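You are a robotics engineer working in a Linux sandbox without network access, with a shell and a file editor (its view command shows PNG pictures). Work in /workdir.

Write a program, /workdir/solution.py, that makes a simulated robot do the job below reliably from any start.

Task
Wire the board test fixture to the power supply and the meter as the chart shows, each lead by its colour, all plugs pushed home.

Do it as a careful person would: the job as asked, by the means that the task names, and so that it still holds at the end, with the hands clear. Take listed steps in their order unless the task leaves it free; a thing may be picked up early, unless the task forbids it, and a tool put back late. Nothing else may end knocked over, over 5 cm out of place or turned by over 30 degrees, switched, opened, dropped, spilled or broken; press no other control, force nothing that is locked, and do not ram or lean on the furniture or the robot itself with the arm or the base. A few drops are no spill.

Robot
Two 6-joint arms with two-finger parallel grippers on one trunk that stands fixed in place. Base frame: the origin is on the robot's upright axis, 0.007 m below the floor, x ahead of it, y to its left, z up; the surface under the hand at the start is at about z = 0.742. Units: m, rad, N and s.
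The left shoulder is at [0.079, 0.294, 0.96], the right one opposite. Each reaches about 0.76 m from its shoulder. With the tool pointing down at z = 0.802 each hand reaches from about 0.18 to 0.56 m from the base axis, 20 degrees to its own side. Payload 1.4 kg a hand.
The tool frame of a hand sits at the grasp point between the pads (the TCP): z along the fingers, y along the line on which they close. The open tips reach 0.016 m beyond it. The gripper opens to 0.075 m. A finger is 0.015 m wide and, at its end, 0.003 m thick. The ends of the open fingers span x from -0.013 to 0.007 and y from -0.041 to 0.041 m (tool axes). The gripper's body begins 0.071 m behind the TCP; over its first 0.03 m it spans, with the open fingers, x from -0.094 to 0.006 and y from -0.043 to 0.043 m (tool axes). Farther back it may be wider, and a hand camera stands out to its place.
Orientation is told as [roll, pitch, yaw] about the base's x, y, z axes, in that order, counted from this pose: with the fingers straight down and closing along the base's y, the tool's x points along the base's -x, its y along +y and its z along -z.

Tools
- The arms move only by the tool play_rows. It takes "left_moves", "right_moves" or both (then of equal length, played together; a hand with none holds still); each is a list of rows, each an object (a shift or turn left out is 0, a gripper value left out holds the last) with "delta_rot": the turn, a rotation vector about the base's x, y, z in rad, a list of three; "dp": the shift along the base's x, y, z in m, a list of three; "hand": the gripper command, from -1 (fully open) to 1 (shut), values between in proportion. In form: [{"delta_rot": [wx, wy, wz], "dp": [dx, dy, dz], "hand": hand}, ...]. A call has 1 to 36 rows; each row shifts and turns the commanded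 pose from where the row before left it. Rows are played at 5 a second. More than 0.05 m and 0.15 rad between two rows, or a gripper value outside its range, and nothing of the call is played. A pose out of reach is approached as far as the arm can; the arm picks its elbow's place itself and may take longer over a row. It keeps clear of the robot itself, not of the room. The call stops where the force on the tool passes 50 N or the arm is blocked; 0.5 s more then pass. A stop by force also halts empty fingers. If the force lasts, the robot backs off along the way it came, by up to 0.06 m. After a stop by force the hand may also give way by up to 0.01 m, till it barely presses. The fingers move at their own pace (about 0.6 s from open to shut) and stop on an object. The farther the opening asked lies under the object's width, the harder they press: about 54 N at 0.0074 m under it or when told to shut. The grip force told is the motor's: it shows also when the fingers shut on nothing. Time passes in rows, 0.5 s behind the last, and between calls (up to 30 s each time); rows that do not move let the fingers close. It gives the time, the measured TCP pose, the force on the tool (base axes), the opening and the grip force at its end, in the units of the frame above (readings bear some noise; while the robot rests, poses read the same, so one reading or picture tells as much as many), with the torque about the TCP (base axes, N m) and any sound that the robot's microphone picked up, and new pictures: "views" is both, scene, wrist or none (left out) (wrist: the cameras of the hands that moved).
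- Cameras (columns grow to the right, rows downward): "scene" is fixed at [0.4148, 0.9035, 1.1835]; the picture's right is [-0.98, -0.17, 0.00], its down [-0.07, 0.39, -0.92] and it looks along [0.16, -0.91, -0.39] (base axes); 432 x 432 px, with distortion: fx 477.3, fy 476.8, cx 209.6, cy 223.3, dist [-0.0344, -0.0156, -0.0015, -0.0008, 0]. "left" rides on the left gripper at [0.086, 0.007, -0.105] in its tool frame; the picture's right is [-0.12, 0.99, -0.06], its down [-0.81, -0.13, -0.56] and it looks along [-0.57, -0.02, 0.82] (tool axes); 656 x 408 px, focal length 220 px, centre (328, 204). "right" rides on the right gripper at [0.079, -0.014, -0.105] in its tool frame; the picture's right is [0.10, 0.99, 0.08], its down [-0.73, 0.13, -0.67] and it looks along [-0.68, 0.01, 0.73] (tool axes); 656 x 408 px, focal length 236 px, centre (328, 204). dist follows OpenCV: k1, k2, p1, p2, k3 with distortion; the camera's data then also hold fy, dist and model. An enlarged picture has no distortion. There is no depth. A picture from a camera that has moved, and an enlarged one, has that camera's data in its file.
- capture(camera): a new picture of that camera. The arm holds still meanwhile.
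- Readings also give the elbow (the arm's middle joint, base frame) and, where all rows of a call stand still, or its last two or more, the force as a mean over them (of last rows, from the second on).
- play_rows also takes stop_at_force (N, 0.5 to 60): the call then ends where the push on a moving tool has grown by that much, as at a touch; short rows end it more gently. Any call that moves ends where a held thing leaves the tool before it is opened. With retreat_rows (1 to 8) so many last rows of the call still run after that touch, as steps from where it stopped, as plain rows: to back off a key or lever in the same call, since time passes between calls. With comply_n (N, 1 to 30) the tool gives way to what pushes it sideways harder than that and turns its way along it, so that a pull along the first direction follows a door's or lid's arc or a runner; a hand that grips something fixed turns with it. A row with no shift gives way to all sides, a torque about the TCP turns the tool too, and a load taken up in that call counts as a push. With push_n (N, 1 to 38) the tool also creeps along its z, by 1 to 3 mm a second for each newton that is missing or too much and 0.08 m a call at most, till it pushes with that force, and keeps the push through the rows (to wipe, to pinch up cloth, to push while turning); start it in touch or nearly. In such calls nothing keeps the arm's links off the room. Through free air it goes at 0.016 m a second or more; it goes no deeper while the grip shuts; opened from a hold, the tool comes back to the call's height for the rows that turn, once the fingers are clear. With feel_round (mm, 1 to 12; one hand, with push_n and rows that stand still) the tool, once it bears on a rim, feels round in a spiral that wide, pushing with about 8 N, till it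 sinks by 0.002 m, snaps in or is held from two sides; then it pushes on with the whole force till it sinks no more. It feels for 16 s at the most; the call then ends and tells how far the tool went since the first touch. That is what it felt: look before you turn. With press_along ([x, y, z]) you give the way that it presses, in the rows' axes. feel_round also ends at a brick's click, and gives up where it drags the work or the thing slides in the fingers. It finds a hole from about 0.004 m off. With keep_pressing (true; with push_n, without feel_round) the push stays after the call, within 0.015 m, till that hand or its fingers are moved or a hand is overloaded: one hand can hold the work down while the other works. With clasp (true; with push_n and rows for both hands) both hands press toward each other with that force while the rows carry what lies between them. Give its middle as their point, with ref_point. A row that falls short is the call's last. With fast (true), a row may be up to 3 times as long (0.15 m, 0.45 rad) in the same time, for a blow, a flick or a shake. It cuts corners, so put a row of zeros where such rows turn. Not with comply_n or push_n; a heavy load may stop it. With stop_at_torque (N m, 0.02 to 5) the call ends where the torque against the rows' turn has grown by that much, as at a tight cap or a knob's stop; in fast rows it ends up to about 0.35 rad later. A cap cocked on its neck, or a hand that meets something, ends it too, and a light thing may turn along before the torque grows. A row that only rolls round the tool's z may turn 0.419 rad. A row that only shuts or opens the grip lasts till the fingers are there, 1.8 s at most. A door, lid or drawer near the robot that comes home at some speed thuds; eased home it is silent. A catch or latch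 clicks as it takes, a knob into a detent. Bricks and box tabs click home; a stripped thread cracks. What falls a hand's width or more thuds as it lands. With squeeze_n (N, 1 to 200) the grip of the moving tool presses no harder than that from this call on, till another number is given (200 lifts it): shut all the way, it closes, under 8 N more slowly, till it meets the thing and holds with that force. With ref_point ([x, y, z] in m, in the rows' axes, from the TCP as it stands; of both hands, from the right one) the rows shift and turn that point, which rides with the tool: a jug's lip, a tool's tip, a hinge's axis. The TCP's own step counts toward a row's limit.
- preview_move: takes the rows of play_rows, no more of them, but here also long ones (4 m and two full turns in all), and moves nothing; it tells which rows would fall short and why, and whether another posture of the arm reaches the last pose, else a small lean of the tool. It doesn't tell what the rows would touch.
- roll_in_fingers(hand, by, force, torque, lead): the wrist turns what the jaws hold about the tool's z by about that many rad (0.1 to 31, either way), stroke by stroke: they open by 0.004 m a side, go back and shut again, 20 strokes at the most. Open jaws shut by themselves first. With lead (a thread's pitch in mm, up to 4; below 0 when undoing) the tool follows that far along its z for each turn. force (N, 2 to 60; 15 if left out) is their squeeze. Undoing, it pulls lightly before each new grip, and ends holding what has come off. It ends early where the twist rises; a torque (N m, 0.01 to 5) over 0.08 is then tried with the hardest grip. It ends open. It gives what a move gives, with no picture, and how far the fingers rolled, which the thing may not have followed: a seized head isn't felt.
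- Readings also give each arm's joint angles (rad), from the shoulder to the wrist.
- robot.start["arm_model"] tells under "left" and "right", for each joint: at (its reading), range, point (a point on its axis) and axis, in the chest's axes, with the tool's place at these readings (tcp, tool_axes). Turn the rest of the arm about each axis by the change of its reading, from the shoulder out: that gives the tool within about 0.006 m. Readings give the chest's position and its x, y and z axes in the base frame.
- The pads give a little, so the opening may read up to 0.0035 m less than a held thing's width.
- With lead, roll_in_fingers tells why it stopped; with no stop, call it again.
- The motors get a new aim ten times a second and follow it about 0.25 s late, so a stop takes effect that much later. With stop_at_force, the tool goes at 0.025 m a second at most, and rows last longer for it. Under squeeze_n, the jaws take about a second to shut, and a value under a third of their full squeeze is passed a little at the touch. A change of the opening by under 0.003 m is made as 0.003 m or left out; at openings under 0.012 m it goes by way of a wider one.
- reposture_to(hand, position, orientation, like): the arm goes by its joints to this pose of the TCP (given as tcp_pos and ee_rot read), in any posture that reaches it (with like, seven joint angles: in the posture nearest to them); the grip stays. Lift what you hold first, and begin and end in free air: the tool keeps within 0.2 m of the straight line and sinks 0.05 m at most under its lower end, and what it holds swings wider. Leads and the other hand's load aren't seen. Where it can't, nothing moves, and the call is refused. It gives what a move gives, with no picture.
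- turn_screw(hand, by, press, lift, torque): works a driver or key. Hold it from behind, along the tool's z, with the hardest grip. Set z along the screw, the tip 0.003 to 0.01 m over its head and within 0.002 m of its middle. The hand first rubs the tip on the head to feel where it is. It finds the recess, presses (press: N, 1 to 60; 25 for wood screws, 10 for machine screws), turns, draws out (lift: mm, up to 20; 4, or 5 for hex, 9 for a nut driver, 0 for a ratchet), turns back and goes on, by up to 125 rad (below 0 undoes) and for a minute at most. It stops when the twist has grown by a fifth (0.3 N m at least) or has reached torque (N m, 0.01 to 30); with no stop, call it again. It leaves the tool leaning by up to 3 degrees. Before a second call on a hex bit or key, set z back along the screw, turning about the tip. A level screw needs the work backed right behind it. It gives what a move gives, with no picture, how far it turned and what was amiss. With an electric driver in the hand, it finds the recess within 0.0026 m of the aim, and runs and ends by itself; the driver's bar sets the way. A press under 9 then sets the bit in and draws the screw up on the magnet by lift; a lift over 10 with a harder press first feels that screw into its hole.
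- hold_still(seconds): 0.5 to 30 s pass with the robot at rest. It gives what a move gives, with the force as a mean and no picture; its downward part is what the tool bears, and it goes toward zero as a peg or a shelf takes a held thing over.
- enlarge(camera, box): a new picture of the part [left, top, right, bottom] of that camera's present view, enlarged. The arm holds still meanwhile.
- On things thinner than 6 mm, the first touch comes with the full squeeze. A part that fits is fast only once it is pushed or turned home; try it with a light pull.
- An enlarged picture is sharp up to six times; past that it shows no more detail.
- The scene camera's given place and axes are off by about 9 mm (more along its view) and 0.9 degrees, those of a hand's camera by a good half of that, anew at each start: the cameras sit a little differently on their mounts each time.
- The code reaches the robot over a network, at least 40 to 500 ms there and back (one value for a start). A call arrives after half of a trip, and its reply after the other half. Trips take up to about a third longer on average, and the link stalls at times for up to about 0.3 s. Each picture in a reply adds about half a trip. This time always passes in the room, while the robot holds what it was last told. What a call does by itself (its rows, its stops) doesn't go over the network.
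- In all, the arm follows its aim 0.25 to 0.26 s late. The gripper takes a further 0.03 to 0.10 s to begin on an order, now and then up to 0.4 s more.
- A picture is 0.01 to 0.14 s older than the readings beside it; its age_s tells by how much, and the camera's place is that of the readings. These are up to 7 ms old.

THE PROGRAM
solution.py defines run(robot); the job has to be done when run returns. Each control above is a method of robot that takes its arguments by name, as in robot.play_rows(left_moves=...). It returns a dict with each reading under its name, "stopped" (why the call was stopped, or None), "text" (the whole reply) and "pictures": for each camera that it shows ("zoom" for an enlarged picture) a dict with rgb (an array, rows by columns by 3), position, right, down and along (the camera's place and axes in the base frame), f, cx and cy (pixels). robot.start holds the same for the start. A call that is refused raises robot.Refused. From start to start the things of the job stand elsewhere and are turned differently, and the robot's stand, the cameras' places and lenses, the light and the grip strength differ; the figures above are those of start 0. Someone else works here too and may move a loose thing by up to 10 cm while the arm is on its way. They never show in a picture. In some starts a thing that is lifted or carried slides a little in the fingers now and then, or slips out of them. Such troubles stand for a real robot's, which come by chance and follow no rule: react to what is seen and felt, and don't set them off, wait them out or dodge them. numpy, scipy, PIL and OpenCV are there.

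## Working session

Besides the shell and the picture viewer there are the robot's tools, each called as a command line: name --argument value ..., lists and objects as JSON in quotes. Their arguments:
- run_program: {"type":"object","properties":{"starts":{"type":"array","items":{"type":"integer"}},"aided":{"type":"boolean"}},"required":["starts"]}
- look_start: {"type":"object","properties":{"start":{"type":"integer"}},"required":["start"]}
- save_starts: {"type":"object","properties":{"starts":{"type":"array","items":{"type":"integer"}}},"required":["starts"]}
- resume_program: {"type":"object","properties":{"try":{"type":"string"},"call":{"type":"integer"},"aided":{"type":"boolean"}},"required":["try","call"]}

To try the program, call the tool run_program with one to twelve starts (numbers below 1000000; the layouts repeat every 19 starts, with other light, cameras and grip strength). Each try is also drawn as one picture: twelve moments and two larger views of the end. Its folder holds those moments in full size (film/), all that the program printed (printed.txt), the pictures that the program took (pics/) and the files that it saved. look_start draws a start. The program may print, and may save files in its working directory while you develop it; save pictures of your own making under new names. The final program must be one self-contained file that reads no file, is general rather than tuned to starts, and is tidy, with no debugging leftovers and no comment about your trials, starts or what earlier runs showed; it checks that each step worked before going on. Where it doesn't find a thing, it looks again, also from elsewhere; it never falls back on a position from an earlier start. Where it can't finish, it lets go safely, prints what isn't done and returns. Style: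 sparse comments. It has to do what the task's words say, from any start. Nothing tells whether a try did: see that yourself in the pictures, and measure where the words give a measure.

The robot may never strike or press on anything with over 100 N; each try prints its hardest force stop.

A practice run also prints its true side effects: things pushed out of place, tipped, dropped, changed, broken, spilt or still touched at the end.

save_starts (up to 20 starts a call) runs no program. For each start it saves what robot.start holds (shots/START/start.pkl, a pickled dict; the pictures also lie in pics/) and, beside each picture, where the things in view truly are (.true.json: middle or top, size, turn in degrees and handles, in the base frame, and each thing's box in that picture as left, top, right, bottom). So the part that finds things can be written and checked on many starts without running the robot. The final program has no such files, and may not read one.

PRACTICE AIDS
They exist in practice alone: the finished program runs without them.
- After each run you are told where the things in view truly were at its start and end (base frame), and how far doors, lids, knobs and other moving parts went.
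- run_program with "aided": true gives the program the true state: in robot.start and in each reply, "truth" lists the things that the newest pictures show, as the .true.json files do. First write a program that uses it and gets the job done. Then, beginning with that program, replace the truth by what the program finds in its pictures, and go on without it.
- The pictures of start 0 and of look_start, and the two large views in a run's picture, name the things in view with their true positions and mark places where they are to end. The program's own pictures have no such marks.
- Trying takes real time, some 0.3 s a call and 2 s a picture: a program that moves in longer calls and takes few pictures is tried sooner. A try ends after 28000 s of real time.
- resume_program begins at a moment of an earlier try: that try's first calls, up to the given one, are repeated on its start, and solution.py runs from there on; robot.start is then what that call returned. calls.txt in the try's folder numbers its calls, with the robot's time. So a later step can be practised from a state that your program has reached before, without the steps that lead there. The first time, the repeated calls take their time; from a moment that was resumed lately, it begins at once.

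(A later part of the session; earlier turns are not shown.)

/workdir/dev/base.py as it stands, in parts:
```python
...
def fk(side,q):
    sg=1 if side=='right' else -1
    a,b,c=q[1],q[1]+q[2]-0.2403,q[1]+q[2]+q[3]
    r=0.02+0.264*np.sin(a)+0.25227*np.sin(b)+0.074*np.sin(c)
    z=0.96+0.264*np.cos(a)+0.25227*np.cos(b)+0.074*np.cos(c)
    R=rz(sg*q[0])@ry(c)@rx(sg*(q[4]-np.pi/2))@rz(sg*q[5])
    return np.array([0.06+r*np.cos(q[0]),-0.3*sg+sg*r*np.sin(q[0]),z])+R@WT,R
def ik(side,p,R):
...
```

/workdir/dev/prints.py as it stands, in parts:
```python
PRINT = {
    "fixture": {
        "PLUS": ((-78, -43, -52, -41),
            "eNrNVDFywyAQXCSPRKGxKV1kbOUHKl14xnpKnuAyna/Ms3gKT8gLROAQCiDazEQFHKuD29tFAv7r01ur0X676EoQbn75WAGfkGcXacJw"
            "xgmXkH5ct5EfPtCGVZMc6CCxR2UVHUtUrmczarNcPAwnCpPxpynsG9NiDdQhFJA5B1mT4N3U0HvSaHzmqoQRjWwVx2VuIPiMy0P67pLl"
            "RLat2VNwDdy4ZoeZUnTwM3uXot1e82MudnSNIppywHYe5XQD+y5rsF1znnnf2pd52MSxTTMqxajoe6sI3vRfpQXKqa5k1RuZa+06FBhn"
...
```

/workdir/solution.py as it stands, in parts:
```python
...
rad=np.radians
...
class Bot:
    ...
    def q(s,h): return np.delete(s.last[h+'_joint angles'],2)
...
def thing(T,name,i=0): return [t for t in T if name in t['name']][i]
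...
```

View /workdir/v/a.png

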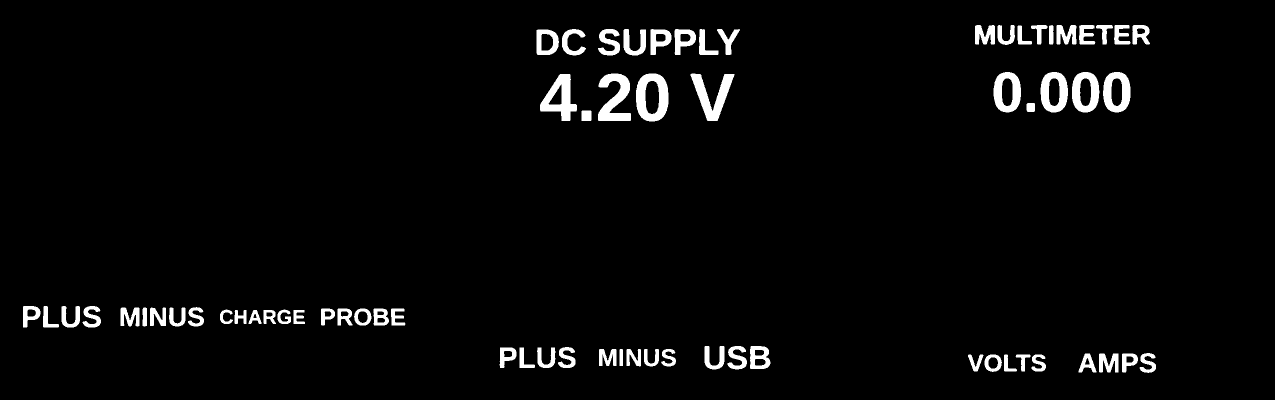

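```bash
mkdir -p /workdir/src && cd /workdir/src && cp ../dev/prints.py 15_prints.py && cat > 00_head.py <<'E'
"""Wire the board test fixture to the power supply and the meter."""
import base64
import itertools
import zlib

import cv2
import numpy as np
from scipy.ndimage import map_coordinates
from scipy.optimize import least_squares
from scipy.spatial.transform import Rotation

MM = 0.001
DEG = np.pi / 180
UP = np.array([0.0, 0.0, 1.0])
DOWN = np.diag([-1.0, 1.0, -1.0])
E
cat > 10_geom.py <<'E'
# ---------------------------------------------------------------- geometry

def unit(v):
    v = np.asarray(v, float)
    return v / np.linalg.norm(v, axis=-1, keepdims=True)


def turn(v):
    return cv2.Rodrigues(np.array(v, float))[0]


def turn_vector(R):
    return Rotation.from_matrix(R[:3, :3]).as_rotvec()


def rx(a):
    return turn([a, 0, 0])


def ry(a):
    return turn([0, a, 0])


def rz(a):
    return turn([0, 0, a])


def wrap(a):
    return (a + np.pi) % (2 * np.pi) - np.pi


def heading(v):
    return np.arctan2(v[1], v[0])


def pose(R=np.eye(3), p=(0, 0, 0)):
    T = np.eye(4)
    T[:3, :3], T[:3, 3] = R, p
    return T


def inverse(T):
    return pose(T[:3, :3].T, -T[:3, :3].T @ T[:3, 3])


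def apply(T, points):
    return np.asarray(points, float) @ T[:3, :3].T + T[:3, 3]


def shifted(T, d):
    return pose(T[:3, :3], T[:3, 3] + d)


def nudged(T, d):
    """T shifted by d[:3] and turned by d[3:] about its own origin, in the outer axes."""
    return pose(turn(d[3:6]) @ T[:3, :3], T[:3, 3] + d[:3])


def gap(A, B):
    """The nudge that takes A to B."""
    return np.r_[B[:3, 3] - A[:3, 3], turn_vector(B[:3, :3] @ A[:3, :3].T)]
E
cat > 20_view.py <<'E'
# ---------------------------------------------------------------- pictures

class View:
    """A picture with its camera's matrix K, its pose as read and its best known pose T."""

    def __init__(self, picture):
        self.rgb = picture["rgb"]
        self.grey = self.rgb.max(axis=2).astype(np.float32)
        self.size = np.array(self.grey.shape[::-1])
        self.f = picture["f"]
        self.K = np.array([[self.f, 0, picture["cx"] - 0.5], [0, self.f, picture["cy"] - 0.5], [0, 0, 1]])
        axes = np.c_[picture["right"], picture["down"], picture["along"]]
        self.read = pose(Rotation.from_matrix(axes).as_matrix(), picture["position"])
        self.T = self.read

    def project(self, points, T=None):
        x = apply(inverse(self.T if T is None else T), points) @ self.K.T
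        return x[..., :2] / np.maximum(x[..., 2:], 1e-4)

    def rays(self, pixels):
        pixels = np.asarray(pixels, float)
        x = np.concatenate([pixels, np.ones(pixels.shape[:-1] + (1,))], axis=-1)
        return unit(x @ np.linalg.inv(self.K).T @ self.T[:3, :3].T)

    def at_height(self, pixels, z):
        d = self.rays(pixels)
        return self.T[:3, 3] + d * (z - self.T[2, 3]) / d[..., 2:]

    def shows(self, points, margin=0):
        uv = self.project(points)
        return ((uv >= margin) & (uv <= self.size - 1 - margin)).all(axis=-1)

    def homography(self, plane):
        return self.K @ (inverse(self.T) @ plane)[:3, [0, 1, 3]]

    def flatten(self, image, plane, size):
        """The image resampled on a plane whose axes are one dot long, and where that is valid."""
        H = self.homography(plane)
        flags = cv2.WARP_INVERSE_MAP | cv2.INTER_LINEAR
        flat = cv2.warpPerspective(image, H, size, flags=flags, borderMode=cv2.BORDER_REPLICATE)
        valid = cv2.warpPerspective(np.full(self.grey.shape, 255, np.uint8), H, size, flags=flags) == 255
        depth = H[2, 0] * np.arange(size[0]) + H[2, 1] * np.arange(size[1])[:, None] + H[2, 2]
        return flat, valid & (depth > 0.02)


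def blur(image, sigma):
    return cv2.GaussianBlur(image, (0, 0), sigma)


def summit(scores):
    """The highest inner score and its place to a fraction of a dot."""
    scores = np.nan_to_num(scores, nan=0, posinf=0, neginf=0)
    _, best, _, (x, y) = cv2.minMaxLoc(scores)
    if not (0 < x < scores.shape[1] - 1 and 0 < y < scores.shape[0] - 1):
        return 0.0, np.array([x, y], float)
    fine = [0.5 * (a - c) / (a - 2 * b + c - 1e-9) for a, b, c in (scores[y, x - 1:x + 2], scores[y - 1:y + 2, x])]
    return best, np.array([x, y]) + fine
E
cat > 30_panel.py <<'E'
# ---------------------------------------------------------------- instruments

# Width, depth and height of each case and the places of its sockets, in mm at scale 1.
CASES = {
    "supply": ((132, 151, 45), {"PLUS": (-40, -46), "MINUS": (0, -46), "USB": (40, -46)}),
    "fixture": ((166, 109, 30), {"PLUS": (-60, -28), "MINUS": (-20, -28), "CHARGE": (20, -28), "PROBE": (60, -28)}),
    "meter": ((94, 156, 38), {"VOLTS": (-22, -48), "AMPS": (22, -48)}),
}
SLOTS = {"USB": (2.45, 6.2), "CHARGE": (1.7, 4.5)}
DOT = 0.2 * MM
ART = np.array([[DOT, 0, -431.5 * DOT], [0, -DOT, 399.5 * DOT], [0, 0, 1]])


def word_dots(box, code):
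    rows, columns = (box[3] - box[2]) * 5, (box[1] - box[0]) * 5
    bits = np.unpackbits(np.frombuffer(zlib.decompress(base64.b64decode(code)), np.uint8))
    return np.bitwise_xor.accumulate(bits[:rows * columns].reshape(rows, columns), axis=0)


class Panel:
    """The top face of an instrument: its print, its sockets and where it stands."""

    def __init__(self, name):
        self.name = name
        self.size = np.array(CASES[name][0]) * MM
        self.sockets = {label: np.array([x, y, 0]) * MM for label, (x, y) in CASES[name][1].items()}
        self.place = None
        self.patches = []
        art = np.zeros((800, 864), np.float32)
        x, y = np.meshgrid((np.arange(864) - 431.5) / 5, (399.5 - np.arange(800)) / 5)
        for label, (sx, sy) in CASES[name][1].items():
            r = np.hypot(x - sx, y - sy)
            if label == "MINUS":
                art += (r < 3.1) & (r > 2.3)
                self.patches.append((sx - 6, sx + 6, sy - 6, sy + 6))
                continue
            hole = r < 2.2
            if label in SLOTS:
                hole = (abs(x - sx) < SLOTS[label][0] + 0.2) & (abs(y - sy) < SLOTS[label][1] + 0.2)
            art += 0.85 * ((r < 10.08) & ~hole)
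            self.patches.append((sx - 14, sx + 14, sy - 12.5, sy + 14))
        for (x0, x1, y0, y1), code in PRINT[name].values():
            art[400 - 5 * y1:400 - 5 * y0, 432 + 5 * x0:432 + 5 * x1] = word_dots((x0, x1, y0, y1), code)
            cuts = np.linspace(x0, x1, round((x1 - x0) / 19) + 1)
            self.patches += [(a, b, y0, y1) for a, b in zip(cuts, cuts[1:])]
        self.patches = np.array([[(a, c), (b, c), (b, d), (a, d)] for a, b, c, d in self.patches]) * MM
        self.arts = [cv2.resize(art, None, fx=0.5 ** k, fy=0.5 ** k, interpolation=cv2.INTER_AREA) for k in range(4)]

    def frame(self, bench, place=None):
        """Panel to world, with the scale in it."""
        x, y, yaw = self.place if place is None else place
        return pose(rz(yaw) * bench.scale, [x, y, bench.z + self.size[2] * bench.scale])

    def draw(self, H, size):
        """The print as a camera would see it through the homography H."""
        middle = self.patches.mean(axis=(0, 1))
        ends = cv2.perspectiveTransform(np.array([[middle, middle + [DOT, 0], middle + [0, DOT]]]), H)[0]
        per_dot = np.linalg.norm(ends[1:] - ends[0], axis=1).max()
        over = 3 if per_dot < 0.8 else 2
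        level = int(np.clip(np.floor(-np.log2(per_dot * over)), 0, 3))
        k = 2 ** level
        coarse = np.array([[k, 0, (k - 1) / 2], [0, k, (k - 1) / 2], [0, 0, 1]])
        fine = np.array([[over, 0, (over - 1) / 2], [0, over, (over - 1) / 2], [0, 0, 1]])
        big = cv2.warpPerspective(self.arts[level], fine @ H @ ART @ coarse, (size[0] * over, size[1] * over))
        return blur(cv2.resize(big, size, interpolation=cv2.INTER_AREA), 0.8)

    def scores(self, view, frame, reach):
        """For each patch of print in view: its middle, its expected pixel and its match at each shift."""
        corners = apply(frame, np.dstack([self.patches, np.zeros(self.patches.shape[:2])]))
        uv = view.project(corners)
        areas = np.array([cv2.contourArea(np.float32(np.clip(quad, -1e4, 1e4))) for quad in uv])
        seen = np.flatnonzero(view.shows(corners, -reach // 3).all(axis=1) & (areas > 40))
        if len(seen) == 0 or view.T[2, 3] < frame[2, 3] + 5 * MM:
            return []
        low = np.floor(uv[seen].min(axis=(0, 1))).astype(int) - 2
        size = np.ceil(uv[seen].max(axis=(0, 1))).astype(int) + 3 - low
        model = self.draw(np.array([[1, 0, -low[0]], [0, 1, -low[1]], [0, 0, 1]]) @ view.homography(frame), tuple(size))
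        pad = 2 * reach + 4
        grey = cv2.copyMakeBorder(blur(view.grey, 0.5), pad, pad, pad, pad, cv2.BORDER_REFLECT)
        found = []
        for i in seen:
            (x0, y0), (x1, y1) = np.floor(uv[i].min(axis=0)).astype(int), np.ceil(uv[i].max(axis=0)).astype(int) + 1
            mask = np.zeros((y1 - y0, x1 - x0), np.float32)
            cv2.fillConvexPoly(mask, np.int32(np.round(uv[i] - [x0, y0])), 1.0)
            patch = model[y0 - low[1]:y1 - low[1], x0 - low[0]:x1 - low[0]]
            n = mask.sum()
            patch = (patch - (patch * mask).sum() / n) * mask
            area = grey[y0 + pad - reach:y1 + pad + reach, x0 + pad - reach:x1 + pad + reach]
            area = area - area.mean()
            dot, total, squares = (cv2.matchTemplate(a, b, cv2.TM_CCORR)
                                   for a, b in ((area, patch), (area, mask), (area * area, mask)))
            spread = np.sqrt(np.maximum(squares - total ** 2 / n, 16 * n))
            middle = np.r_[self.patches[i].mean(axis=0), 0]
            found.append((middle, view.project(apply(frame, middle)), dot / (spread * np.linalg.norm(patch) + 1e-6)))
        return found

    def match(self, view, frame, reach, least=0.75):
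        """Points of the panel and the pixels at which the picture shows them."""
        found = self.scores(view, frame, reach)
        points, pixels = [], []
        if found:
            play = max(2, reach // 5)
            kernel = np.ones((2 * play + 1, 2 * play + 1))
            votes = sum(cv2.dilate(np.maximum(s - 0.5, 0) ** 2, kernel) for _, _, s in found)
            x, y = cv2.minMaxLoc(blur(votes, play / 2))[3]
            x0, y0 = max(x - play - 2, 0), max(y - play - 2, 0)
            for middle, expected, s in found:
                score, at = summit(s[y0:y + play + 3, x0:x + play + 3])
                if score > least:
                    points.append(middle)
                    pixels.append(expected + at + [x0, y0] - reach)
        return np.reshape(points, (-1, 3)), np.reshape(pixels, (-1, 2))


def resect(view, points, pixels, prior, shift, twist):
    """The camera's pose from known points, held near the prior by so many m and rad."""
    noise = 0.12 * np.sqrt(view.f / 240)
    spread = np.repeat([shift, twist], 3)

    def errors(d):
        e = (view.project(points, nudged(prior, d * spread)) - pixels) / noise
        size = np.linalg.norm(e, axis=1, keepdims=True)
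        return np.r_[(e / (1 + (size / 2) ** 2) ** 0.3).ravel(), d]

    d = least_squares(errors, gap(prior, view.T) / spread, max_nfev=25).x
    T = nudged(prior, d * spread)
    return T, np.linalg.norm(view.project(points, T) - pixels, axis=1) < 5 * noise


def track(view, panel, frame, slack):
    """Matches of a panel's print in a view whose pose may be off by the slack, in m at the panel."""
    prior = view.T
    distance = max(np.linalg.norm(frame[:3, 3] - prior[:3, 3]), 0.1)
    reach = int(np.clip(slack * view.f / distance, 5, 70))
    try:
        for reach, least in ((reach, 0.62), (max(reach // 4, 4), 0.7), (3, 0.8)):
            points, pixels = panel.match(view, frame, reach, least)
            if len(points) < 3:
                return points[:0], pixels[:0]
            view.T, good = resect(view, apply(frame, points), pixels, prior, slack / 2, slack * 2)
    finally:
        view.T = prior
    if good.sum() < 3:
        good[:] = False
    return points[good], pixels[good]
E
cat > ../build.sh <<'E'
#!/bin/bash
# build.sh [extra dev files...] : src/*.py (+ extras) -> solution.py ; lib -> dev/sol.py
cd /workdir
python3 - "$@" <<'P'
import sys,glob
s='\n\n\n'.join(open(f).read().strip('\n') for f in sorted(glob.glob('src/*.py')))+'\n'
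open('dev/sol.py','w').write(s)
for f in sys.argv[1:]: s+='\n\n'+open('dev/'+f).read()
compile(s,'solution.py','exec')
open('solution.py','w').write(s)
P
E
chmod +x ../build.sh; ../build.sh; cd ../dev; cat > t3.py <<'E'
from sol import *
import pickle,sys,time,base
np.set_printoptions(precision=4,suppress=True,linewidth=200)
class B: pass
out={}
for run in sys.argv[1:]:
    L=pickle.load(open(f'../runs/{run}/log.pkl','rb'))
    T=sum([p['truth'] for p in L[:40]],[])
    bench=B(); bench.scale=base.thing(T,'fixture')['size'][0]/.166; bench.z=base.thing(T,'fixture')['foot_top_z'][0]
    P=[Panel(n) for n in CASES]
    for p in P: t=base.thing(T,p.name); p.place=np.r_[t['centre'][:2],t['yaw']*DEG]
    V=[]; t0=time.time()
    for p in L:
        if p['f']>300: continue
        v=View(p); v.m=[track(v,q,q.frame(bench),0.025) for q in P]; v.hand=p['hand']; v.tool=pose(p['tool'][1],p['tool'][0]); v.q=p['q']; v.n=p['n']
        print(p['n'],[len(m[0]) for m in v.m],end='; ')
        if sum(len(m[0])>=5 for m in v.m)>=2: V.append(v)
    print('\n',time.time()-t0,len(V))
    def frames(z): return [nudged(P[0].frame(bench),np.r_[z[0:3],0,0,z[3]]),P[1].frame(bench),nudged(P[2].frame(bench),np.r_[z[4:7],0,0,z[7]])]
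    def res(z):
        F=frames(z); return np.concatenate([(v.project(apply(f,m[0]),nudged(v.read,z[8+6*i:]))-m[1]).ravel() for i,v in enumerate(V) for f,m in zip(F,v.m) if len(m[0])>=5])
    r=least_squares(res,np.zeros(8+6*len(V)),x_scale=1e-3,max_nfev=10); r=least_squares(res,r.x,x_scale=1e-3,loss='soft_l1',f_scale=.2,max_nfev=20)
    print('res',np.median(abs(r.fun)),np.percentile(abs(r.fun),98),r.x[:8]*1000,bench.scale)
    for i,v in enumerate(V):
        v.T=nudged(v.read,r.x[8+6*i:]); true=v.T@inverse(v.read)@v.tool; g=gap(v.tool,true)
        print(v.n,v.hand[0],v.q.round(2),'tcp err',(g[:3]*1000).round(1),'rot',(g[3:]/DEG).round(2),'in tool',(v.tool[:3,:3].T@g[3:]/DEG).round(2))
    out[run]=[(v.hand,v.q,v.tool,v.read,v.T) for v in V]
pickle.dump(out,open('poses.pkl','wb'))
E
python3 t3.py 005_start5 005_start13
```

```text
4 [0, 9, 13]; 11 [0, 8, 9]; 16 [0, 12, 12]; 23 [8, 12, 10]; 27 [11, 6, 0]; 29 [0, 0, 0]; 31 [8, 12, 13]; 33 [17, 0, 0]; 35 [0, 11, 0]; 37 [10, 12, 13]; 39 [3, 12, 7]; 41 [17, 12, 6]; 43 [0, 0, 7]; 45 [0, 0, 7]; 47 [17, 12, 6]; 49 [7, 12, 0]; 51 [17, 12, 12]; 53 [16, 12, 9]; 55 [0, 7, 13]; 57 [0, 12, 9]; 59 [11, 9, 0]; 61 [15, 12, 12]; 63 [0, 10, 0]; 65 [0, 7, 0]; 69 [17, 8, 0]; 76 [8, 0, 0]; 81 [6, 12, 11]; 88 [3, 0, 7]; 92 [0, 4, 13]; 94 [11, 12, 11]; 96 [12, 0, 0]; 98 [12, 11, 6]; 100 [0, 12, 5]; 102 [0, 5, 13]; 104 [14, 12, 13]; 106 [0, 9, 6]; 108 [0, 11, 9]; 110 [8, 0, 4]; 112 [0, 3, 13]; 114 [12, 0, 0]; 116 [0, 8, 13]; 118 [13, 0, 7]; 120 [9, 12, 6]; 122 [0, 7, 6]; 124 [0, 9, 8]; 126 [14, 12, 12]; 128 [0, 9, 12]; 130 [0, 12, 5]; 
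 4.836524724960327 34
res 0.05972386959439291 0.31740190472340885 [ 0.6775  1.6037  4.2001  6.6226  2.0561 -2.3167  3.4516  5.7062] 1.0120481927710843
4 r [0.41 0.73 1.58 1.11 1.46 0.4 ] tcp err [ 0.  -6.3  2.9] rot [-0.66  1.52  0.06] in tool [0.64 1.52 0.13]
11 r [0.36 0.92 1.22 1.28 1.46 0.35] tcp err [ 0.5 -5.5  3. ] rot [-0.47  1.53  0.04] in tool [0.46 1.53 0.12]
16 r [0.72 1.   1.1  1.26 1.37 0.69] tcp err [ 2.7 -8.6 -0. ] rot [-1.36  1.26 -0.12] in tool [1.25 1.27 0.52]
23 r [0.68 1.12 0.83 1.34 1.43 0.67] tcp err [ 0.8 -6.8 -0.6] rot [-1.24  1.45  0.13] in tool [1.24 1.44 0.14]
27 r [0.84 1.01 0.84 1.24 1.55 0.11] tcp err [  4.1 -12.4  -4.2] rot [-2.01  1.61 -0.12] in tool [0.43 2.54 0.18]
31 r [1.13 0.45 1.54 1.14 2.06 1.08] tcp err [  2.3 -11.2  -4.9] rot [-1.98  1.12 -0.14] in tool [ 1.74  1.13 -0.95]
37 r [0.75 0.6  1.46 1.14 1.33 0.25] tcp err [ 1.  -9.4 -1. ] rot [-1.6   1.15  0.32] in tool [0.87 1.79 0.17]
39 r [ 0.55  0.01  2.15  0.44  1.53 -0.14] tcp err [ 1.4 -9.4 -6.8] rot [-1.45  2.17  0.47] in tool [-0.53  2.57 -0.35]
41 r [0.91 0.59 1.56 0.86 1.48 1.27] tcp err [ 0.9 -9.2 -5.1] rot [-1.87  1.21 -0.04] in tool [2.17 0.48 0.22]
47 r [0.84 0.57 1.3  1.43 1.46 0.93] tcp err [-0.9 -6.2 -0.1] rot [-1.53  1.02  0.08] in tool [1.61 0.88 0.16]
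49 r [ 0.75  0.3   1.7   0.94  1.22 -0.7 ] tcp err [  3.9 -10.5  -5.4] rot [-2.06  1.16  0.3 ] in tool [-0.97  2.15  0.37]
51 r [0.39 0.35 1.64 1.08 1.46 0.03] tcp err [-1.2 -7.6  0.3] rot [-0.8   1.85  0.36] in tool [ 0.07  2.05 -0.13]
53 r [0.51 0.61 1.49 1.07 1.27 0.74] tcp err [-0.2 -6.7  0.4] rot [-0.96  1.62 -0.02] in tool [1.24 1.3  0.57]
55 r [ 0.87  0.61  1.25  1.42  1.73 -0.27] tcp err [  5.1 -11.7   0.6] rot [-1.84  0.97 -0.34] in tool [-0.17  2.1   0.08]
57 r [0.96 0.45 1.77 0.86 1.62 1.39] tcp err [ 0.1 -9.5 -4.9] rot [-1.75  1.32 -0.09] in tool [ 2.14  0.47 -0.01]
59 r [ 0.98  0.47  1.72  0.62  1.33 -0.06] tcp err [  5.7 -14.   -7.5] rot [-2.44  1.04  0.07] in tool [0.27 2.6  0.42]
61 r [0.55 0.01 2.29 0.37 1.47 0.3 ] tcp err [-1.8 -9.  -6.4] rot [-1.23  1.84  0.52] in tool [ 0.53  2.2  -0.29]
69 l [0.28 0.71 1.58 1.14 1.49 0.27] tcp err [ 5.6  3.2 -2.5] rot [-1.52  2.12  3.4 ] in tool [ 2.45  2.13 -2.79]
81 l [0.7  0.95 1.2  1.22 1.38 0.66] tcp err [ 8.5  5.7 -3.4] rot [-0.21  3.02  3.2 ] in tool [ 1.16  3.01 -3.  ]
94 l [0.51 0.61 1.27 1.36 1.32 0.18] tcp err [ 5.   0.8 -0.8] rot [-1.03  2.84  2.51] in tool [ 2.24  1.76 -2.69]
98 l [0.69 0.43 1.55 1.41 1.68 0.2 ] tcp err [ 2.3  3.4 -4.6] rot [-0.73  2.45  3.41] in tool [ 2.5   2.25 -2.62]
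100 l [ 0.49  0.35  1.81  0.8   1.28 -0.81] tcp err [-2.7  0.9 -2.4] rot [-1.34  3.23  1.97] in tool [ 2.63 -0.7  -2.95]
102 l [ 0.7   0.34  1.96  0.38  1.08 -0.52] tcp err [ 0.4  4.5 -1.6] rot [-0.01  3.8   1.2 ] in tool [ 2.2   0.5  -3.29]
104 l [0.51 0.42 1.65 1.22 1.57 0.19] tcp err [ 2.7  0.8 -3.3] rot [-1.35  2.59  2.76] in tool [ 2.45  2.11 -2.38]
106 l [ 0.93  0.39  1.76  0.84  1.37 -0.58] tcp err [-0.5  5.4 -4.6] rot [0.43 4.06 2.24] in tool [ 3.42  0.36 -3.14]
108 l [1.02 0.2  1.86 0.97 1.87 0.33] tcp err [ 2.5  6.4 -7.6] rot [0.15 3.39 2.23] in tool [ 1.56  3.26 -1.87]
116 l [ 0.85 -0.05  2.17  0.46  1.67 -0.03] tcp err [ 0.6  2.7 -6.7] rot [-0.07  3.47  0.72] in tool [ 1.92  2.37 -1.8 ]
118 l [0.66 0.21 1.73 0.92 1.7  0.94] tcp err [ 5.   6.2 -4.2] rot [-0.99  3.55  1.46] in tool [-0.55  3.43 -1.92]
120 l [ 0.57  0.71  1.28  1.35  1.4  -0.27] tcp err [ 1.8  2.2 -2.4] rot [-0.94  2.11  3.2 ] in tool [ 2.64  0.1  -2.94]
122 l [ 1.03  0.8   1.16  1.18  1.56 -0.52] tcp err [ 1.   6.3 -7.2] rot [0.65 3.56 2.68] in tool [ 3.54  0.68 -2.71]
124 l [1.04 0.74 1.25 1.17 1.72 0.08] tcp err [ 3.6  5.6 -8.2] rot [0.48 3.07 2.76] in tool [ 2.28  2.55 -2.38]
126 l [0.92 0.02 2.34 0.45 1.86 0.63] tcp err [ 3.   5.9 -6.8] rot [-0.22  3.64  1.17] in tool [ 0.51  3.52 -1.42]
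128 l [ 0.73  0.15  1.93  0.55  1.59 -0.46] tcp err [-0.   2.3 -7.2] rot [-0.64  3.29  0.89] in tool [ 2.61  1.03 -2.05]
130 l [ 0.62 -0.01  2.08  0.67  1.46 -0.71] tcp err [-2.6  1.  -5.7] rot [-1.01  3.22  1.26] in tool [ 2.66  0.09 -2.43]
4 [0, 11, 13]; 11 [0, 0, 7]; 16 [16, 12, 0]; 23 [13, 12, 0]; 27 [9, 6, 0]; 29 [15, 0, 0]; 31 [17, 12, 0]; 33 [17, 0, 0]; 35 [12, 11, 0]; 37 [9, 12, 0]; 39 [10, 11, 7]; 41 [17, 12, 0]; 43 [6, 7, 7]; 45 [9, 11, 7]; 47 [17, 12, 0]; 49 [7, 11, 0]; 51 [17, 11, 13]; 53 [17, 12, 6]; 55 [8, 10, 12]; 57 [17, 11, 5]; 59 [12, 8, 0]; 61 [13, 11, 13]; 63 [7, 9, 0]; 65 [14, 6, 0]; 69 [17, 12, 5]; 76 [17, 12, 3]; 81 [13, 12, 9]; 88 [5, 11, 12]; 92 [0, 7, 10]; 94 [14, 12, 6]; 96 [13, 0, 0]; 98 [0, 11, 0]; 100 [15, 7, 0]; 102 [6, 9, 5]; 104 [0, 8, 9]; 106 [15, 11, 6]; 108 [8, 0, 0]; 110 [0, 12, 10]; 112 [13, 10, 0]; 114 [8, 0, 0]; 116 [0, 6, 10]; 118 [16, 0, 0]; 120 [0, 12, 0]; 122 [17, 0, 7]; 124 [12, 10, 7]; 126 [0, 10, 10]; 128 [0, 12, 11]; 130 [17, 11, 0]; 
 4.760099172592163 39
res 0.054281432873096946 0.26972827684585327 [ 2.4288  3.1486  4.1059 -4.2036 -0.5854 -1.9296  3.4286 -7.8168] 1.0060240963855422
4 r [0.26 0.82 1.42 1.18 1.5  0.24] tcp err [-2.4 -3.4  0.7] rot [ 1.48 -0.31 -5.5 ] in tool [-3.02 -0.29  4.82]
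16 r [0.64 0.97 1.18 1.23 1.39 0.62] tcp err [-1.7 -1.9 -1.3] rot [ 0.81  0.62 -5.31] in tool [-2.36  0.6   4.83]
23 r [0.59 1.13 0.83 1.37 1.43 0.58] tcp err [-2.1 -1.3 -1. ] rot [ 1.17  0.7  -5.12] in tool [-2.34  0.64  4.71]
27 r [0.77 0.94 0.98 1.18 1.55 0.04] tcp err [-2.8 -6.4 -5.3] rot [ 1.34  2.11 -4.73] in tool [-2.18  0.55  4.86]
31 r [1.05 0.35 1.69 1.05 2.06 0.98] tcp err [-8.5 -1.4 -7.1] rot [ 2.39  0.94 -4.04] in tool [-0.53  1.78  4.42]
35 r [ 0.73  0.2   2.07  0.38  1.67 -0.15] tcp err [-4.9 -5.8 -4.4] rot [ 2.76  2.31 -2.94] in tool [-1.8   0.01  4.29]
37 r [0.66 0.57 1.52 1.14 1.33 0.15] tcp err [-4.4 -1.3  0.3] rot [ 0.96  1.77 -4.64] in tool [-2.23  0.09  4.53]
39 r [ 0.42  0.02  2.15  0.44  1.48 -0.26] tcp err [-6.6 -4.3 -0.3] rot [ 3.27  1.71 -2.6 ] in tool [-1.77 -0.61  4.1 ]
41 r [0.83 0.54 1.63 0.84 1.47 1.19] tcp err [-3.2 -1.1 -1.3] rot [ 1.16  1.58 -4.54] in tool [-0.76  1.18  4.74]
43 r [ 0.56 -0.02  2.53 -0.1   1.86  0.28] tcp err [-5.6 -2.3 -3.6] rot [ 3.86  1.   -1.47] in tool [-1.85  0.41  3.81]
45 r [ 0.74 -0.13  2.35  0.33  2.04  0.34] tcp err [-6.4 -3.3 -4.4] rot [ 3.64  1.07 -2.06] in tool [-1.56  0.69  3.97]
47 r [0.75 0.52 1.37 1.41 1.48 0.83] tcp err [-6.2  2.4 -0.1] rot [ 0.96  0.46 -5.13] in tool [-1.81  0.89  4.84]
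49 r [ 0.64  0.29  1.72  0.97  1.2  -0.81] tcp err [-5.9 -5.  -0.7] rot [ 1.04  2.51 -3.73] in tool [-1.04 -1.36  4.28]
51 r [ 0.29  0.37  1.61  1.1   1.45 -0.07] tcp err [-6.7 -2.8  2.5] rot [ 2.56  0.7  -4.33] in tool [-2.33 -0.76  4.45]
53 r [0.42 0.62 1.49 1.1  1.28 0.64] tcp err [-2.1 -2.1  3.5] rot [ 1.55  1.1  -4.93] in tool [-2.36  0.5   4.7 ]
55 r [ 0.79  0.55  1.36  1.36  1.74 -0.35] tcp err [-6.7 -5.3 -3. ] rot [ 1.57  0.62 -5.33] in tool [-2.13 -0.6   5.13]
57 r [0.86 0.4  1.86 0.82 1.61 1.29] tcp err [-4.8 -0.3 -2.5] rot [ 1.42  1.24 -4.67] in tool [-0.49  1.49  4.78]
59 r [ 0.9   0.42  1.81  0.62  1.3  -0.15] tcp err [-4.7 -6.4 -3.4] rot [ 0.65  2.76 -3.79] in tool [-1.34 -0.2   4.53]
61 r [0.41 0.01 2.29 0.38 1.41 0.18] tcp err [-7.8 -2.3  0.6] rot [ 3.2   1.54 -2.79] in tool [-1.99 -0.13  4.05]
63 r [ 0.79 -0.08  2.35  0.2   1.42 -0.41] tcp err [-5.5 -6.  -3.3] rot [ 1.85  3.18 -2.13] in tool [-1.44 -0.27  4.  ]
65 r [ 0.94  0.43  1.58  0.84  1.61 -0.23] tcp err [-5.3 -5.9 -4.8] rot [ 1.34  2.32 -3.8 ] in tool [-1.5   0.12  4.4 ]
69 l [0.35 0.71 1.58 1.13 1.47 0.34] tcp err [ 5.5 10.5  2.1] rot [-1.6   2.37 -0.39] in tool [1.41 2.37 0.85]
76 l [0.32 0.9  1.24 1.28 1.47 0.31] tcp err [5.4 8.3 2.4] rot [-1.71  2.36 -0.66] in tool [1.44 2.37 1.11]
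81 l [0.72 1.13 0.87 1.37 1.37 0.7 ] tcp err [ 7.2 12.5  1. ] rot [-0.35  2.76 -0.62] in tool [0.18 2.76 0.67]
88 l [0.7  1.15 0.78 1.29 1.5  0.7 ] tcp err [ 4.9 11.9 -0.7] rot [-0.11  3.05 -1.12] in tool [0.   3.05 1.11]
92 l [ 0.9   0.57  1.58  0.55  1.33 -0.51] tcp err [10.1 10.5 -5.9] rot [ 1.55  1.73 -1.6 ] in tool [2.14 1.7  0.72]
94 l [0.55 0.75 1.04 1.44 1.31 0.22] tcp err [5.3 9.2 1.2] rot [-0.75  2.13 -1.27] in tool [1.23 2.05 1.01]
100 l [0.73 0.57 1.34 1.48 1.65 0.21] tcp err [ 4.7 10.2  1.3] rot [-0.25  2.84 -0.76] in tool [1.4  2.19 1.39]
102 l [ 0.55  0.48  1.66  0.82  1.29 -0.76] tcp err [ 6.6  6.4 -2.3] rot [-0.08  1.96 -1.56] in tool [2.32 0.46 0.83]
104 l [ 0.73  0.46  1.78  0.42  1.09 -0.49] tcp err [ 9.8  9.8 -3.7] rot [ 0.97  1.51 -1.66] in tool [1.93 1.45 0.36]
106 l [0.56 0.55 1.47 1.27 1.56 0.24] tcp err [4.3 9.4 1. ] rot [-0.81  2.65 -1.09] in tool [1.42 2.23 1.37]
110 l [ 0.94  0.52  1.58  0.89  1.36 -0.57] tcp err [ 8.9 10.5 -3.4] rot [ 1.05  1.87 -1.21] in tool [2.04 1.22 0.64]
112 l [1.02 0.34 1.69 1.   1.87 0.34] tcp err [ 6.4 15.3 -3.1] rot [ 1.84  2.88 -1.21] in tool [0.66 3.03 1.88]
116 l [ 0.99  0.69  1.37  0.65  1.66 -0.29] tcp err [11.2 11.2 -5.8] rot [ 2.26  1.96 -1.72] in tool [1.83 2.4  1.66]
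122 l [0.7  0.35 1.55 0.97 1.7  0.97] tcp err [ 0.6 12.3 -3. ] rot [ 0.58  3.09 -1.96] in tool [-0.96  3.08  1.83]
124 l [ 0.61  0.88  0.98  1.47  1.4  -0.23] tcp err [ 8.8  9.1 -0. ] rot [-0.62  2.4  -0.65] in tool [2.08 1.32 0.71]
126 l [ 1.03  1.01  0.78  1.35  1.56 -0.52] tcp err [10.4  9.7 -3.7] rot [ 1.24  2.29 -1.01] in tool [2.27 1.31 0.98]
128 l [1.03 0.94 0.92 1.32 1.72 0.07] tcp err [10.  12.8 -3.3] rot [ 1.52  2.86 -0.95] in tool [1.46 2.7  1.41]
130 l [0.94 0.16 2.18 0.47 1.87 0.65] tcp err [ 3.6 15.1 -5.6] rot [ 1.81  2.95 -1.99] in tool [-0.09  3.24  2.34]
```

```bash
cd /workdir/dev; cat > t4.py <<'E'
from sol import *
import pickle,base
np.set_printoptions(precision=1,suppress=True,linewidth=200)
D=pickle.load(open('poses.pkl','rb'))
def FK(h,q): p,R=base.fk(h,q); return pose(R,p)
def grav(h,q):
    a,b,c=q[1],q[1]+q[2]-0.2403,q[1]+q[2]+q[3]; e=q[4]-np.pi/2
    t4=9.8*(1.3*0.074+0.9*0.07*np.cos(e))*np.sin(c); t3=t4+9.8*2.2*0.252*np.sin(b); t2=t3+9.8*3.4*.264*np.sin(a)
    return np.array([0,t2,t3,t4,9.8*.9*.07*np.sin(e)*np.cos(c),0])
for run,V in D.items():
  for h in('right','left'):
    W=[v for v in V if v[0]==h]
    Q=[base.ik(h,v[2][:3,3],v[2][:3,:3]) for v in W]
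    Ms=[inverse(v[2])@v[3] for v in W]; M=nudged(Ms[0],np.mean([gap(Ms[0],m) for m in Ms],0))
    Q=[base.ik(h,(v[3]@inverse(M))[:3,3],(v[3]@inverse(M))[:3,:3]) for v in W]
    print(run,h,len(W),'mount spread',np.std([gap(M,m) for m in Ms],0)*1000)
    for nm,sp in [('off+cam',[40]*6+[5,5,5,8,8,8]+[2,2,5,3,3,8]+[0]*6+[5]),('+base',[40]*6+[5,5,5,8,8,8]+[20,20,20,3,3,8]+[0]*6+[5]),('+sag',[40]*6+[5,5,5,8,8,8]+[2,2,5,3,3,8]+[0,5,5,10,10,0]+[5]),('sag+cam',[40]*6+[15,15,15,50,50,50]+[2,2,5,3,3,8]+[0,5,5,10,10,0]+[5]),('all',[40]*6+[15,15,15,50,50,50]+[20,20,20,20,20,20]+[0,5,5,10,10,0]+[5])]:
        sp=np.array(sp)*1e-3
        def res(z):
            x=z*sp; o=[]
            for q,v in zip(Q,W):
                T=nudged(np.eye(4),np.r_[0,0,0,x[15:18]])@shifted(FK(h,q+x[:6]+x[18:24]*grav(h,q))@nudged(M,x[6:12]),[-.3,0,-.8]); T[:3,3]*=1+x[24]; T=shifted(T,x[12:15]+[.3,0,.8])
                o.append(gap(T,v[4])/[.0005,.0005,.0005,.002,.002,.002])
            return np.r_[np.ravel(o),z]
        r=least_squares(res,np.zeros(25)); e=r.fun[:-25].reshape(-1,6)*[.5,.5,.5,2,2,2]; x=r.x*sp*1000
        print('  ',nm,'rms',e.std(0),'| off',x[:6],'cam',x[6:12],'base',x[12:18],'sag',x[19:23],'sc',x[24:])
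E
python3 t4.py
```

```text
005_start5 right 17 mount spread [0.2 0.2 0.2 0.9 0.7 0.7]
   off+cam rms [0.7 0.6 0.4 2.4 4.1 3.1] | off [-20.2   5.1  12.5  18.8  -6.6  -1.3] cam [ 2.9 -1.4  0.5 -2.9  5.9  0.4] base [  5.9   2.    0.7  -8.2 -11.5  20.6] sag [0. 0. 0. 0.] sc [7.]
   +base rms [0.7 0.6 0.4 2.3 4.1 3.1] | off [ 0.   5.3 14.2 17.5 -6.8 -1. ] cam [ 2.9 -1.4  0.6 -2.8  6.   0.4] base [ 12.4  -2.6   1.3  -7.8 -12.3   0.7] sag [0. 0. 0. 0.] sc [7.3]
   +sag rms [0.7 0.5 0.4 1.  2.2 3. ] | off [-20.8  -1.    6.   26.   -9.1  -1.7] cam [ 3.2 -1.9  2.1 -1.1  5.1  0.5] base [  6.7   2.9   1.3  -6.2 -14.   20.9] sag [ 0.6  0.5 11.2 13. ] sc [6.3]
   sag+cam rms [0.7 0.5 0.4 1.  2.2 3. ] | off [-20.8  -1.    6.   26.   -9.1  -1.5] cam [ 3.2 -1.9  2.1 -1.1  5.2  0.3] base [  6.7   3.    1.3  -6.2 -14.1  20.9] sag [ 0.6  0.5 11.2 13. ] sc [6.3]
   all rms [0.6 0.5 0.3 1.  2.  3. ] | off [ -2.8   1.5  11.   24.8 -11.6  -1.2] cam [ 3.2 -1.9  2.6 -0.6  5.6  0.8] base [ 13.5  -0.8   3.6  -3.8 -19.9   3.6] sag [ 0.7  0.  12.4 17.5] sc [7.]
005_start5 left 17 mount spread [0.1 0.2 0.1 0.9 1.  0.9]
   off+cam rms [0.8 0.7 0.6 2.7 5.3 2.7] | off [-39.1   1.    7.5  21.9 -56.4  19.2] cam [-5.8 -2.   2.2 -0.6  0.6 -0.2] base [  1.8   2.   -3.5  11.6  -4.5 -14.7] sag [0. 0. 0. 0.] sc [3.7]
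   +base rms [0.8 0.7 0.6 2.8 5.3 2.7] | off [-23.8   0.9   7.2  22.3 -56.6  19.4] cam [-5.8 -2.   2.2 -0.6  0.7 -0.2] base [ 6.4  5.7 -3.6 11.7 -4.6  0.4] sag [0. 0. 0. 0.] sc [3.6]
   +sag rms [0.7 0.7 0.3 1.5 4.  2.3] | off [-40.3  -8.9  17.9  34.2 -58.7  18.5] cam [-5.2 -2.1  4.2 -3.4 -0.8 -0.2] base [  2.9   0.8  -4.3   9.3  -6.3 -15.3] sag [ 0.8 -3.2 14.5 15.9] sc [4.]
   sag+cam rms [0.7 0.7 0.3 1.5 4.  2.3] | off [-40.3  -9.   17.9  34.2 -58.8   8.9] cam [-5.2 -3.2  4.2 -3.4 -0.8 -9.8] base [  2.9   0.8  -4.3   9.3  -6.3 -15.3] sag [ 0.8 -3.2 14.5 16. ] sc [4.1]
   all rms [0.7 0.7 0.3 1.5 3.9 2.4] | off [-22.9 -10.   20.2  34.7 -60.4   9. ] cam [ -5.2  -3.2   4.2  -3.5  -0.6 -10. ] base [ 8.4  5.4 -4.8 11.  -7.   1.9] sag [ 0.7 -3.7 14.7 15.3] sc [4.2]
005_start13 right 21 mount spread [0.2 0.1 0.2 1.  0.6 0.5]
   off+cam rms [0.8 0.6 0.5 2.3 3.7 2.5] | off [-23.   13.9   2.9  -9.8 -46.1  59.4] cam [ 2.2 -1.3  0.4 -9.3  0.2  2.8] base [ -2.2  -3.5   0.2  -9.8 -18.    2. ] sag [0. 0. 0. 0.] sc [12.6]
   +base rms [0.8 0.6 0.5 2.3 3.7 2.5] | off [-20.2  13.7   2.2  -9.3 -46.1  59.4] cam [ 2.2 -1.3  0.4 -9.2  0.2  2.8] base [ -1.5  -4.3  -0.  -10.1 -17.7  -0.7] sag [0. 0. 0. 0.] sc [12.3]
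   +sag rms [0.7 0.6 0.4 1.6 2.7 2.5] | off [-23.6  -2.4  -5.    2.2 -48.3  58.8] cam [ 2.5 -1.9  1.5 -7.4 -1.1  2.9] base [ -1.2  -2.3  -1.3  -7.9 -20.4   2.2] sag [ 1.3  0.4 10.  12.1] sc [11.4]
   sag+cam rms [0.7 0.6 0.4 1.6 2.7 2.5] | off [-23.6  -2.4  -5.    2.2 -48.2  25.4] cam [ 2.7  2.3  1.5 -7.4 -1.2 36.3] base [ -1.2  -2.3  -1.3  -7.9 -20.4   2.1] sag [ 1.3  0.4 10.  12.1] sc [11.4]
   all rms [0.7 0.5 0.3 1.4 2.6 2.6] | off [-18.    2.1  -3.9   2.4 -50.5  25.6] cam [ 2.7  2.3  1.5 -6.9 -0.8 36.7] base [  1.4  -3.6   0.4  -6.1 -26.1  -3.2] sag [ 1.3  0.1 10.7 14.7] sc [11.2]
005_start13 left 18 mount spread [0.1 0.2 0.1 1.  0.7 0.7]
   off+cam rms [0.7 0.7 0.6 3.6 3.5 3.3] | off [-32.1   0.3   8.3  27.9 -39.4 -30.9] cam [-2.   3.3 -0.1 -1.1  7.9  0.1] base [  5.4  -0.7  -2.2   6.1 -10.2 -22.8] sag [0. 0. 0. 0.] sc [6.3]
   +base rms [0.7 0.7 0.7 3.6 3.5 3.3] | off [ -9.3   0.5   9.1  27.5 -39.6 -30.5] cam [-2.   3.3 -0.  -1.2  7.9  0.1] base [ 12.5   4.6  -1.8   5.7 -10.8  -0.4] sag [0. 0. 0. 0.] sc [6.5]
   +sag rms [0.6 0.6 0.4 1.3 1.5 3. ] | off [-32.7 -11.8  15.2  39.2 -42.  -31.6] cam [-1.5  3.3  1.5 -4.7  7.   0.1] base [  6.3  -1.8  -3.4   4.1 -11.1 -22.8] sag [ 0.9 -2.6 15.  11.4] sc [7.6]
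   sag+cam rms [0.6 0.6 0.4 1.3 1.5 3. ] | off [-32.7 -11.9  15.1  39.1 -42.1 -15.5] cam [-1.8  5.4  1.5 -4.8  7.1 16.2] base [  6.2  -1.8  -3.4   4.1 -11.1 -22.8] sag [ 0.9 -2.6 15.1 11.2] sc [7.6]
   all rms [0.6 0.6 0.4 1.  1.3 3. ] | off [-11.   -6.7  19.7  39.6 -44.2 -15. ] cam [-1.8  5.4  1.7 -5.1  6.1 15.5] base [ 14.    2.9  -1.1   1.1 -17.   -2.2] sag [ 0.9 -3.3 15.4 17.3] sc [7.7]
```

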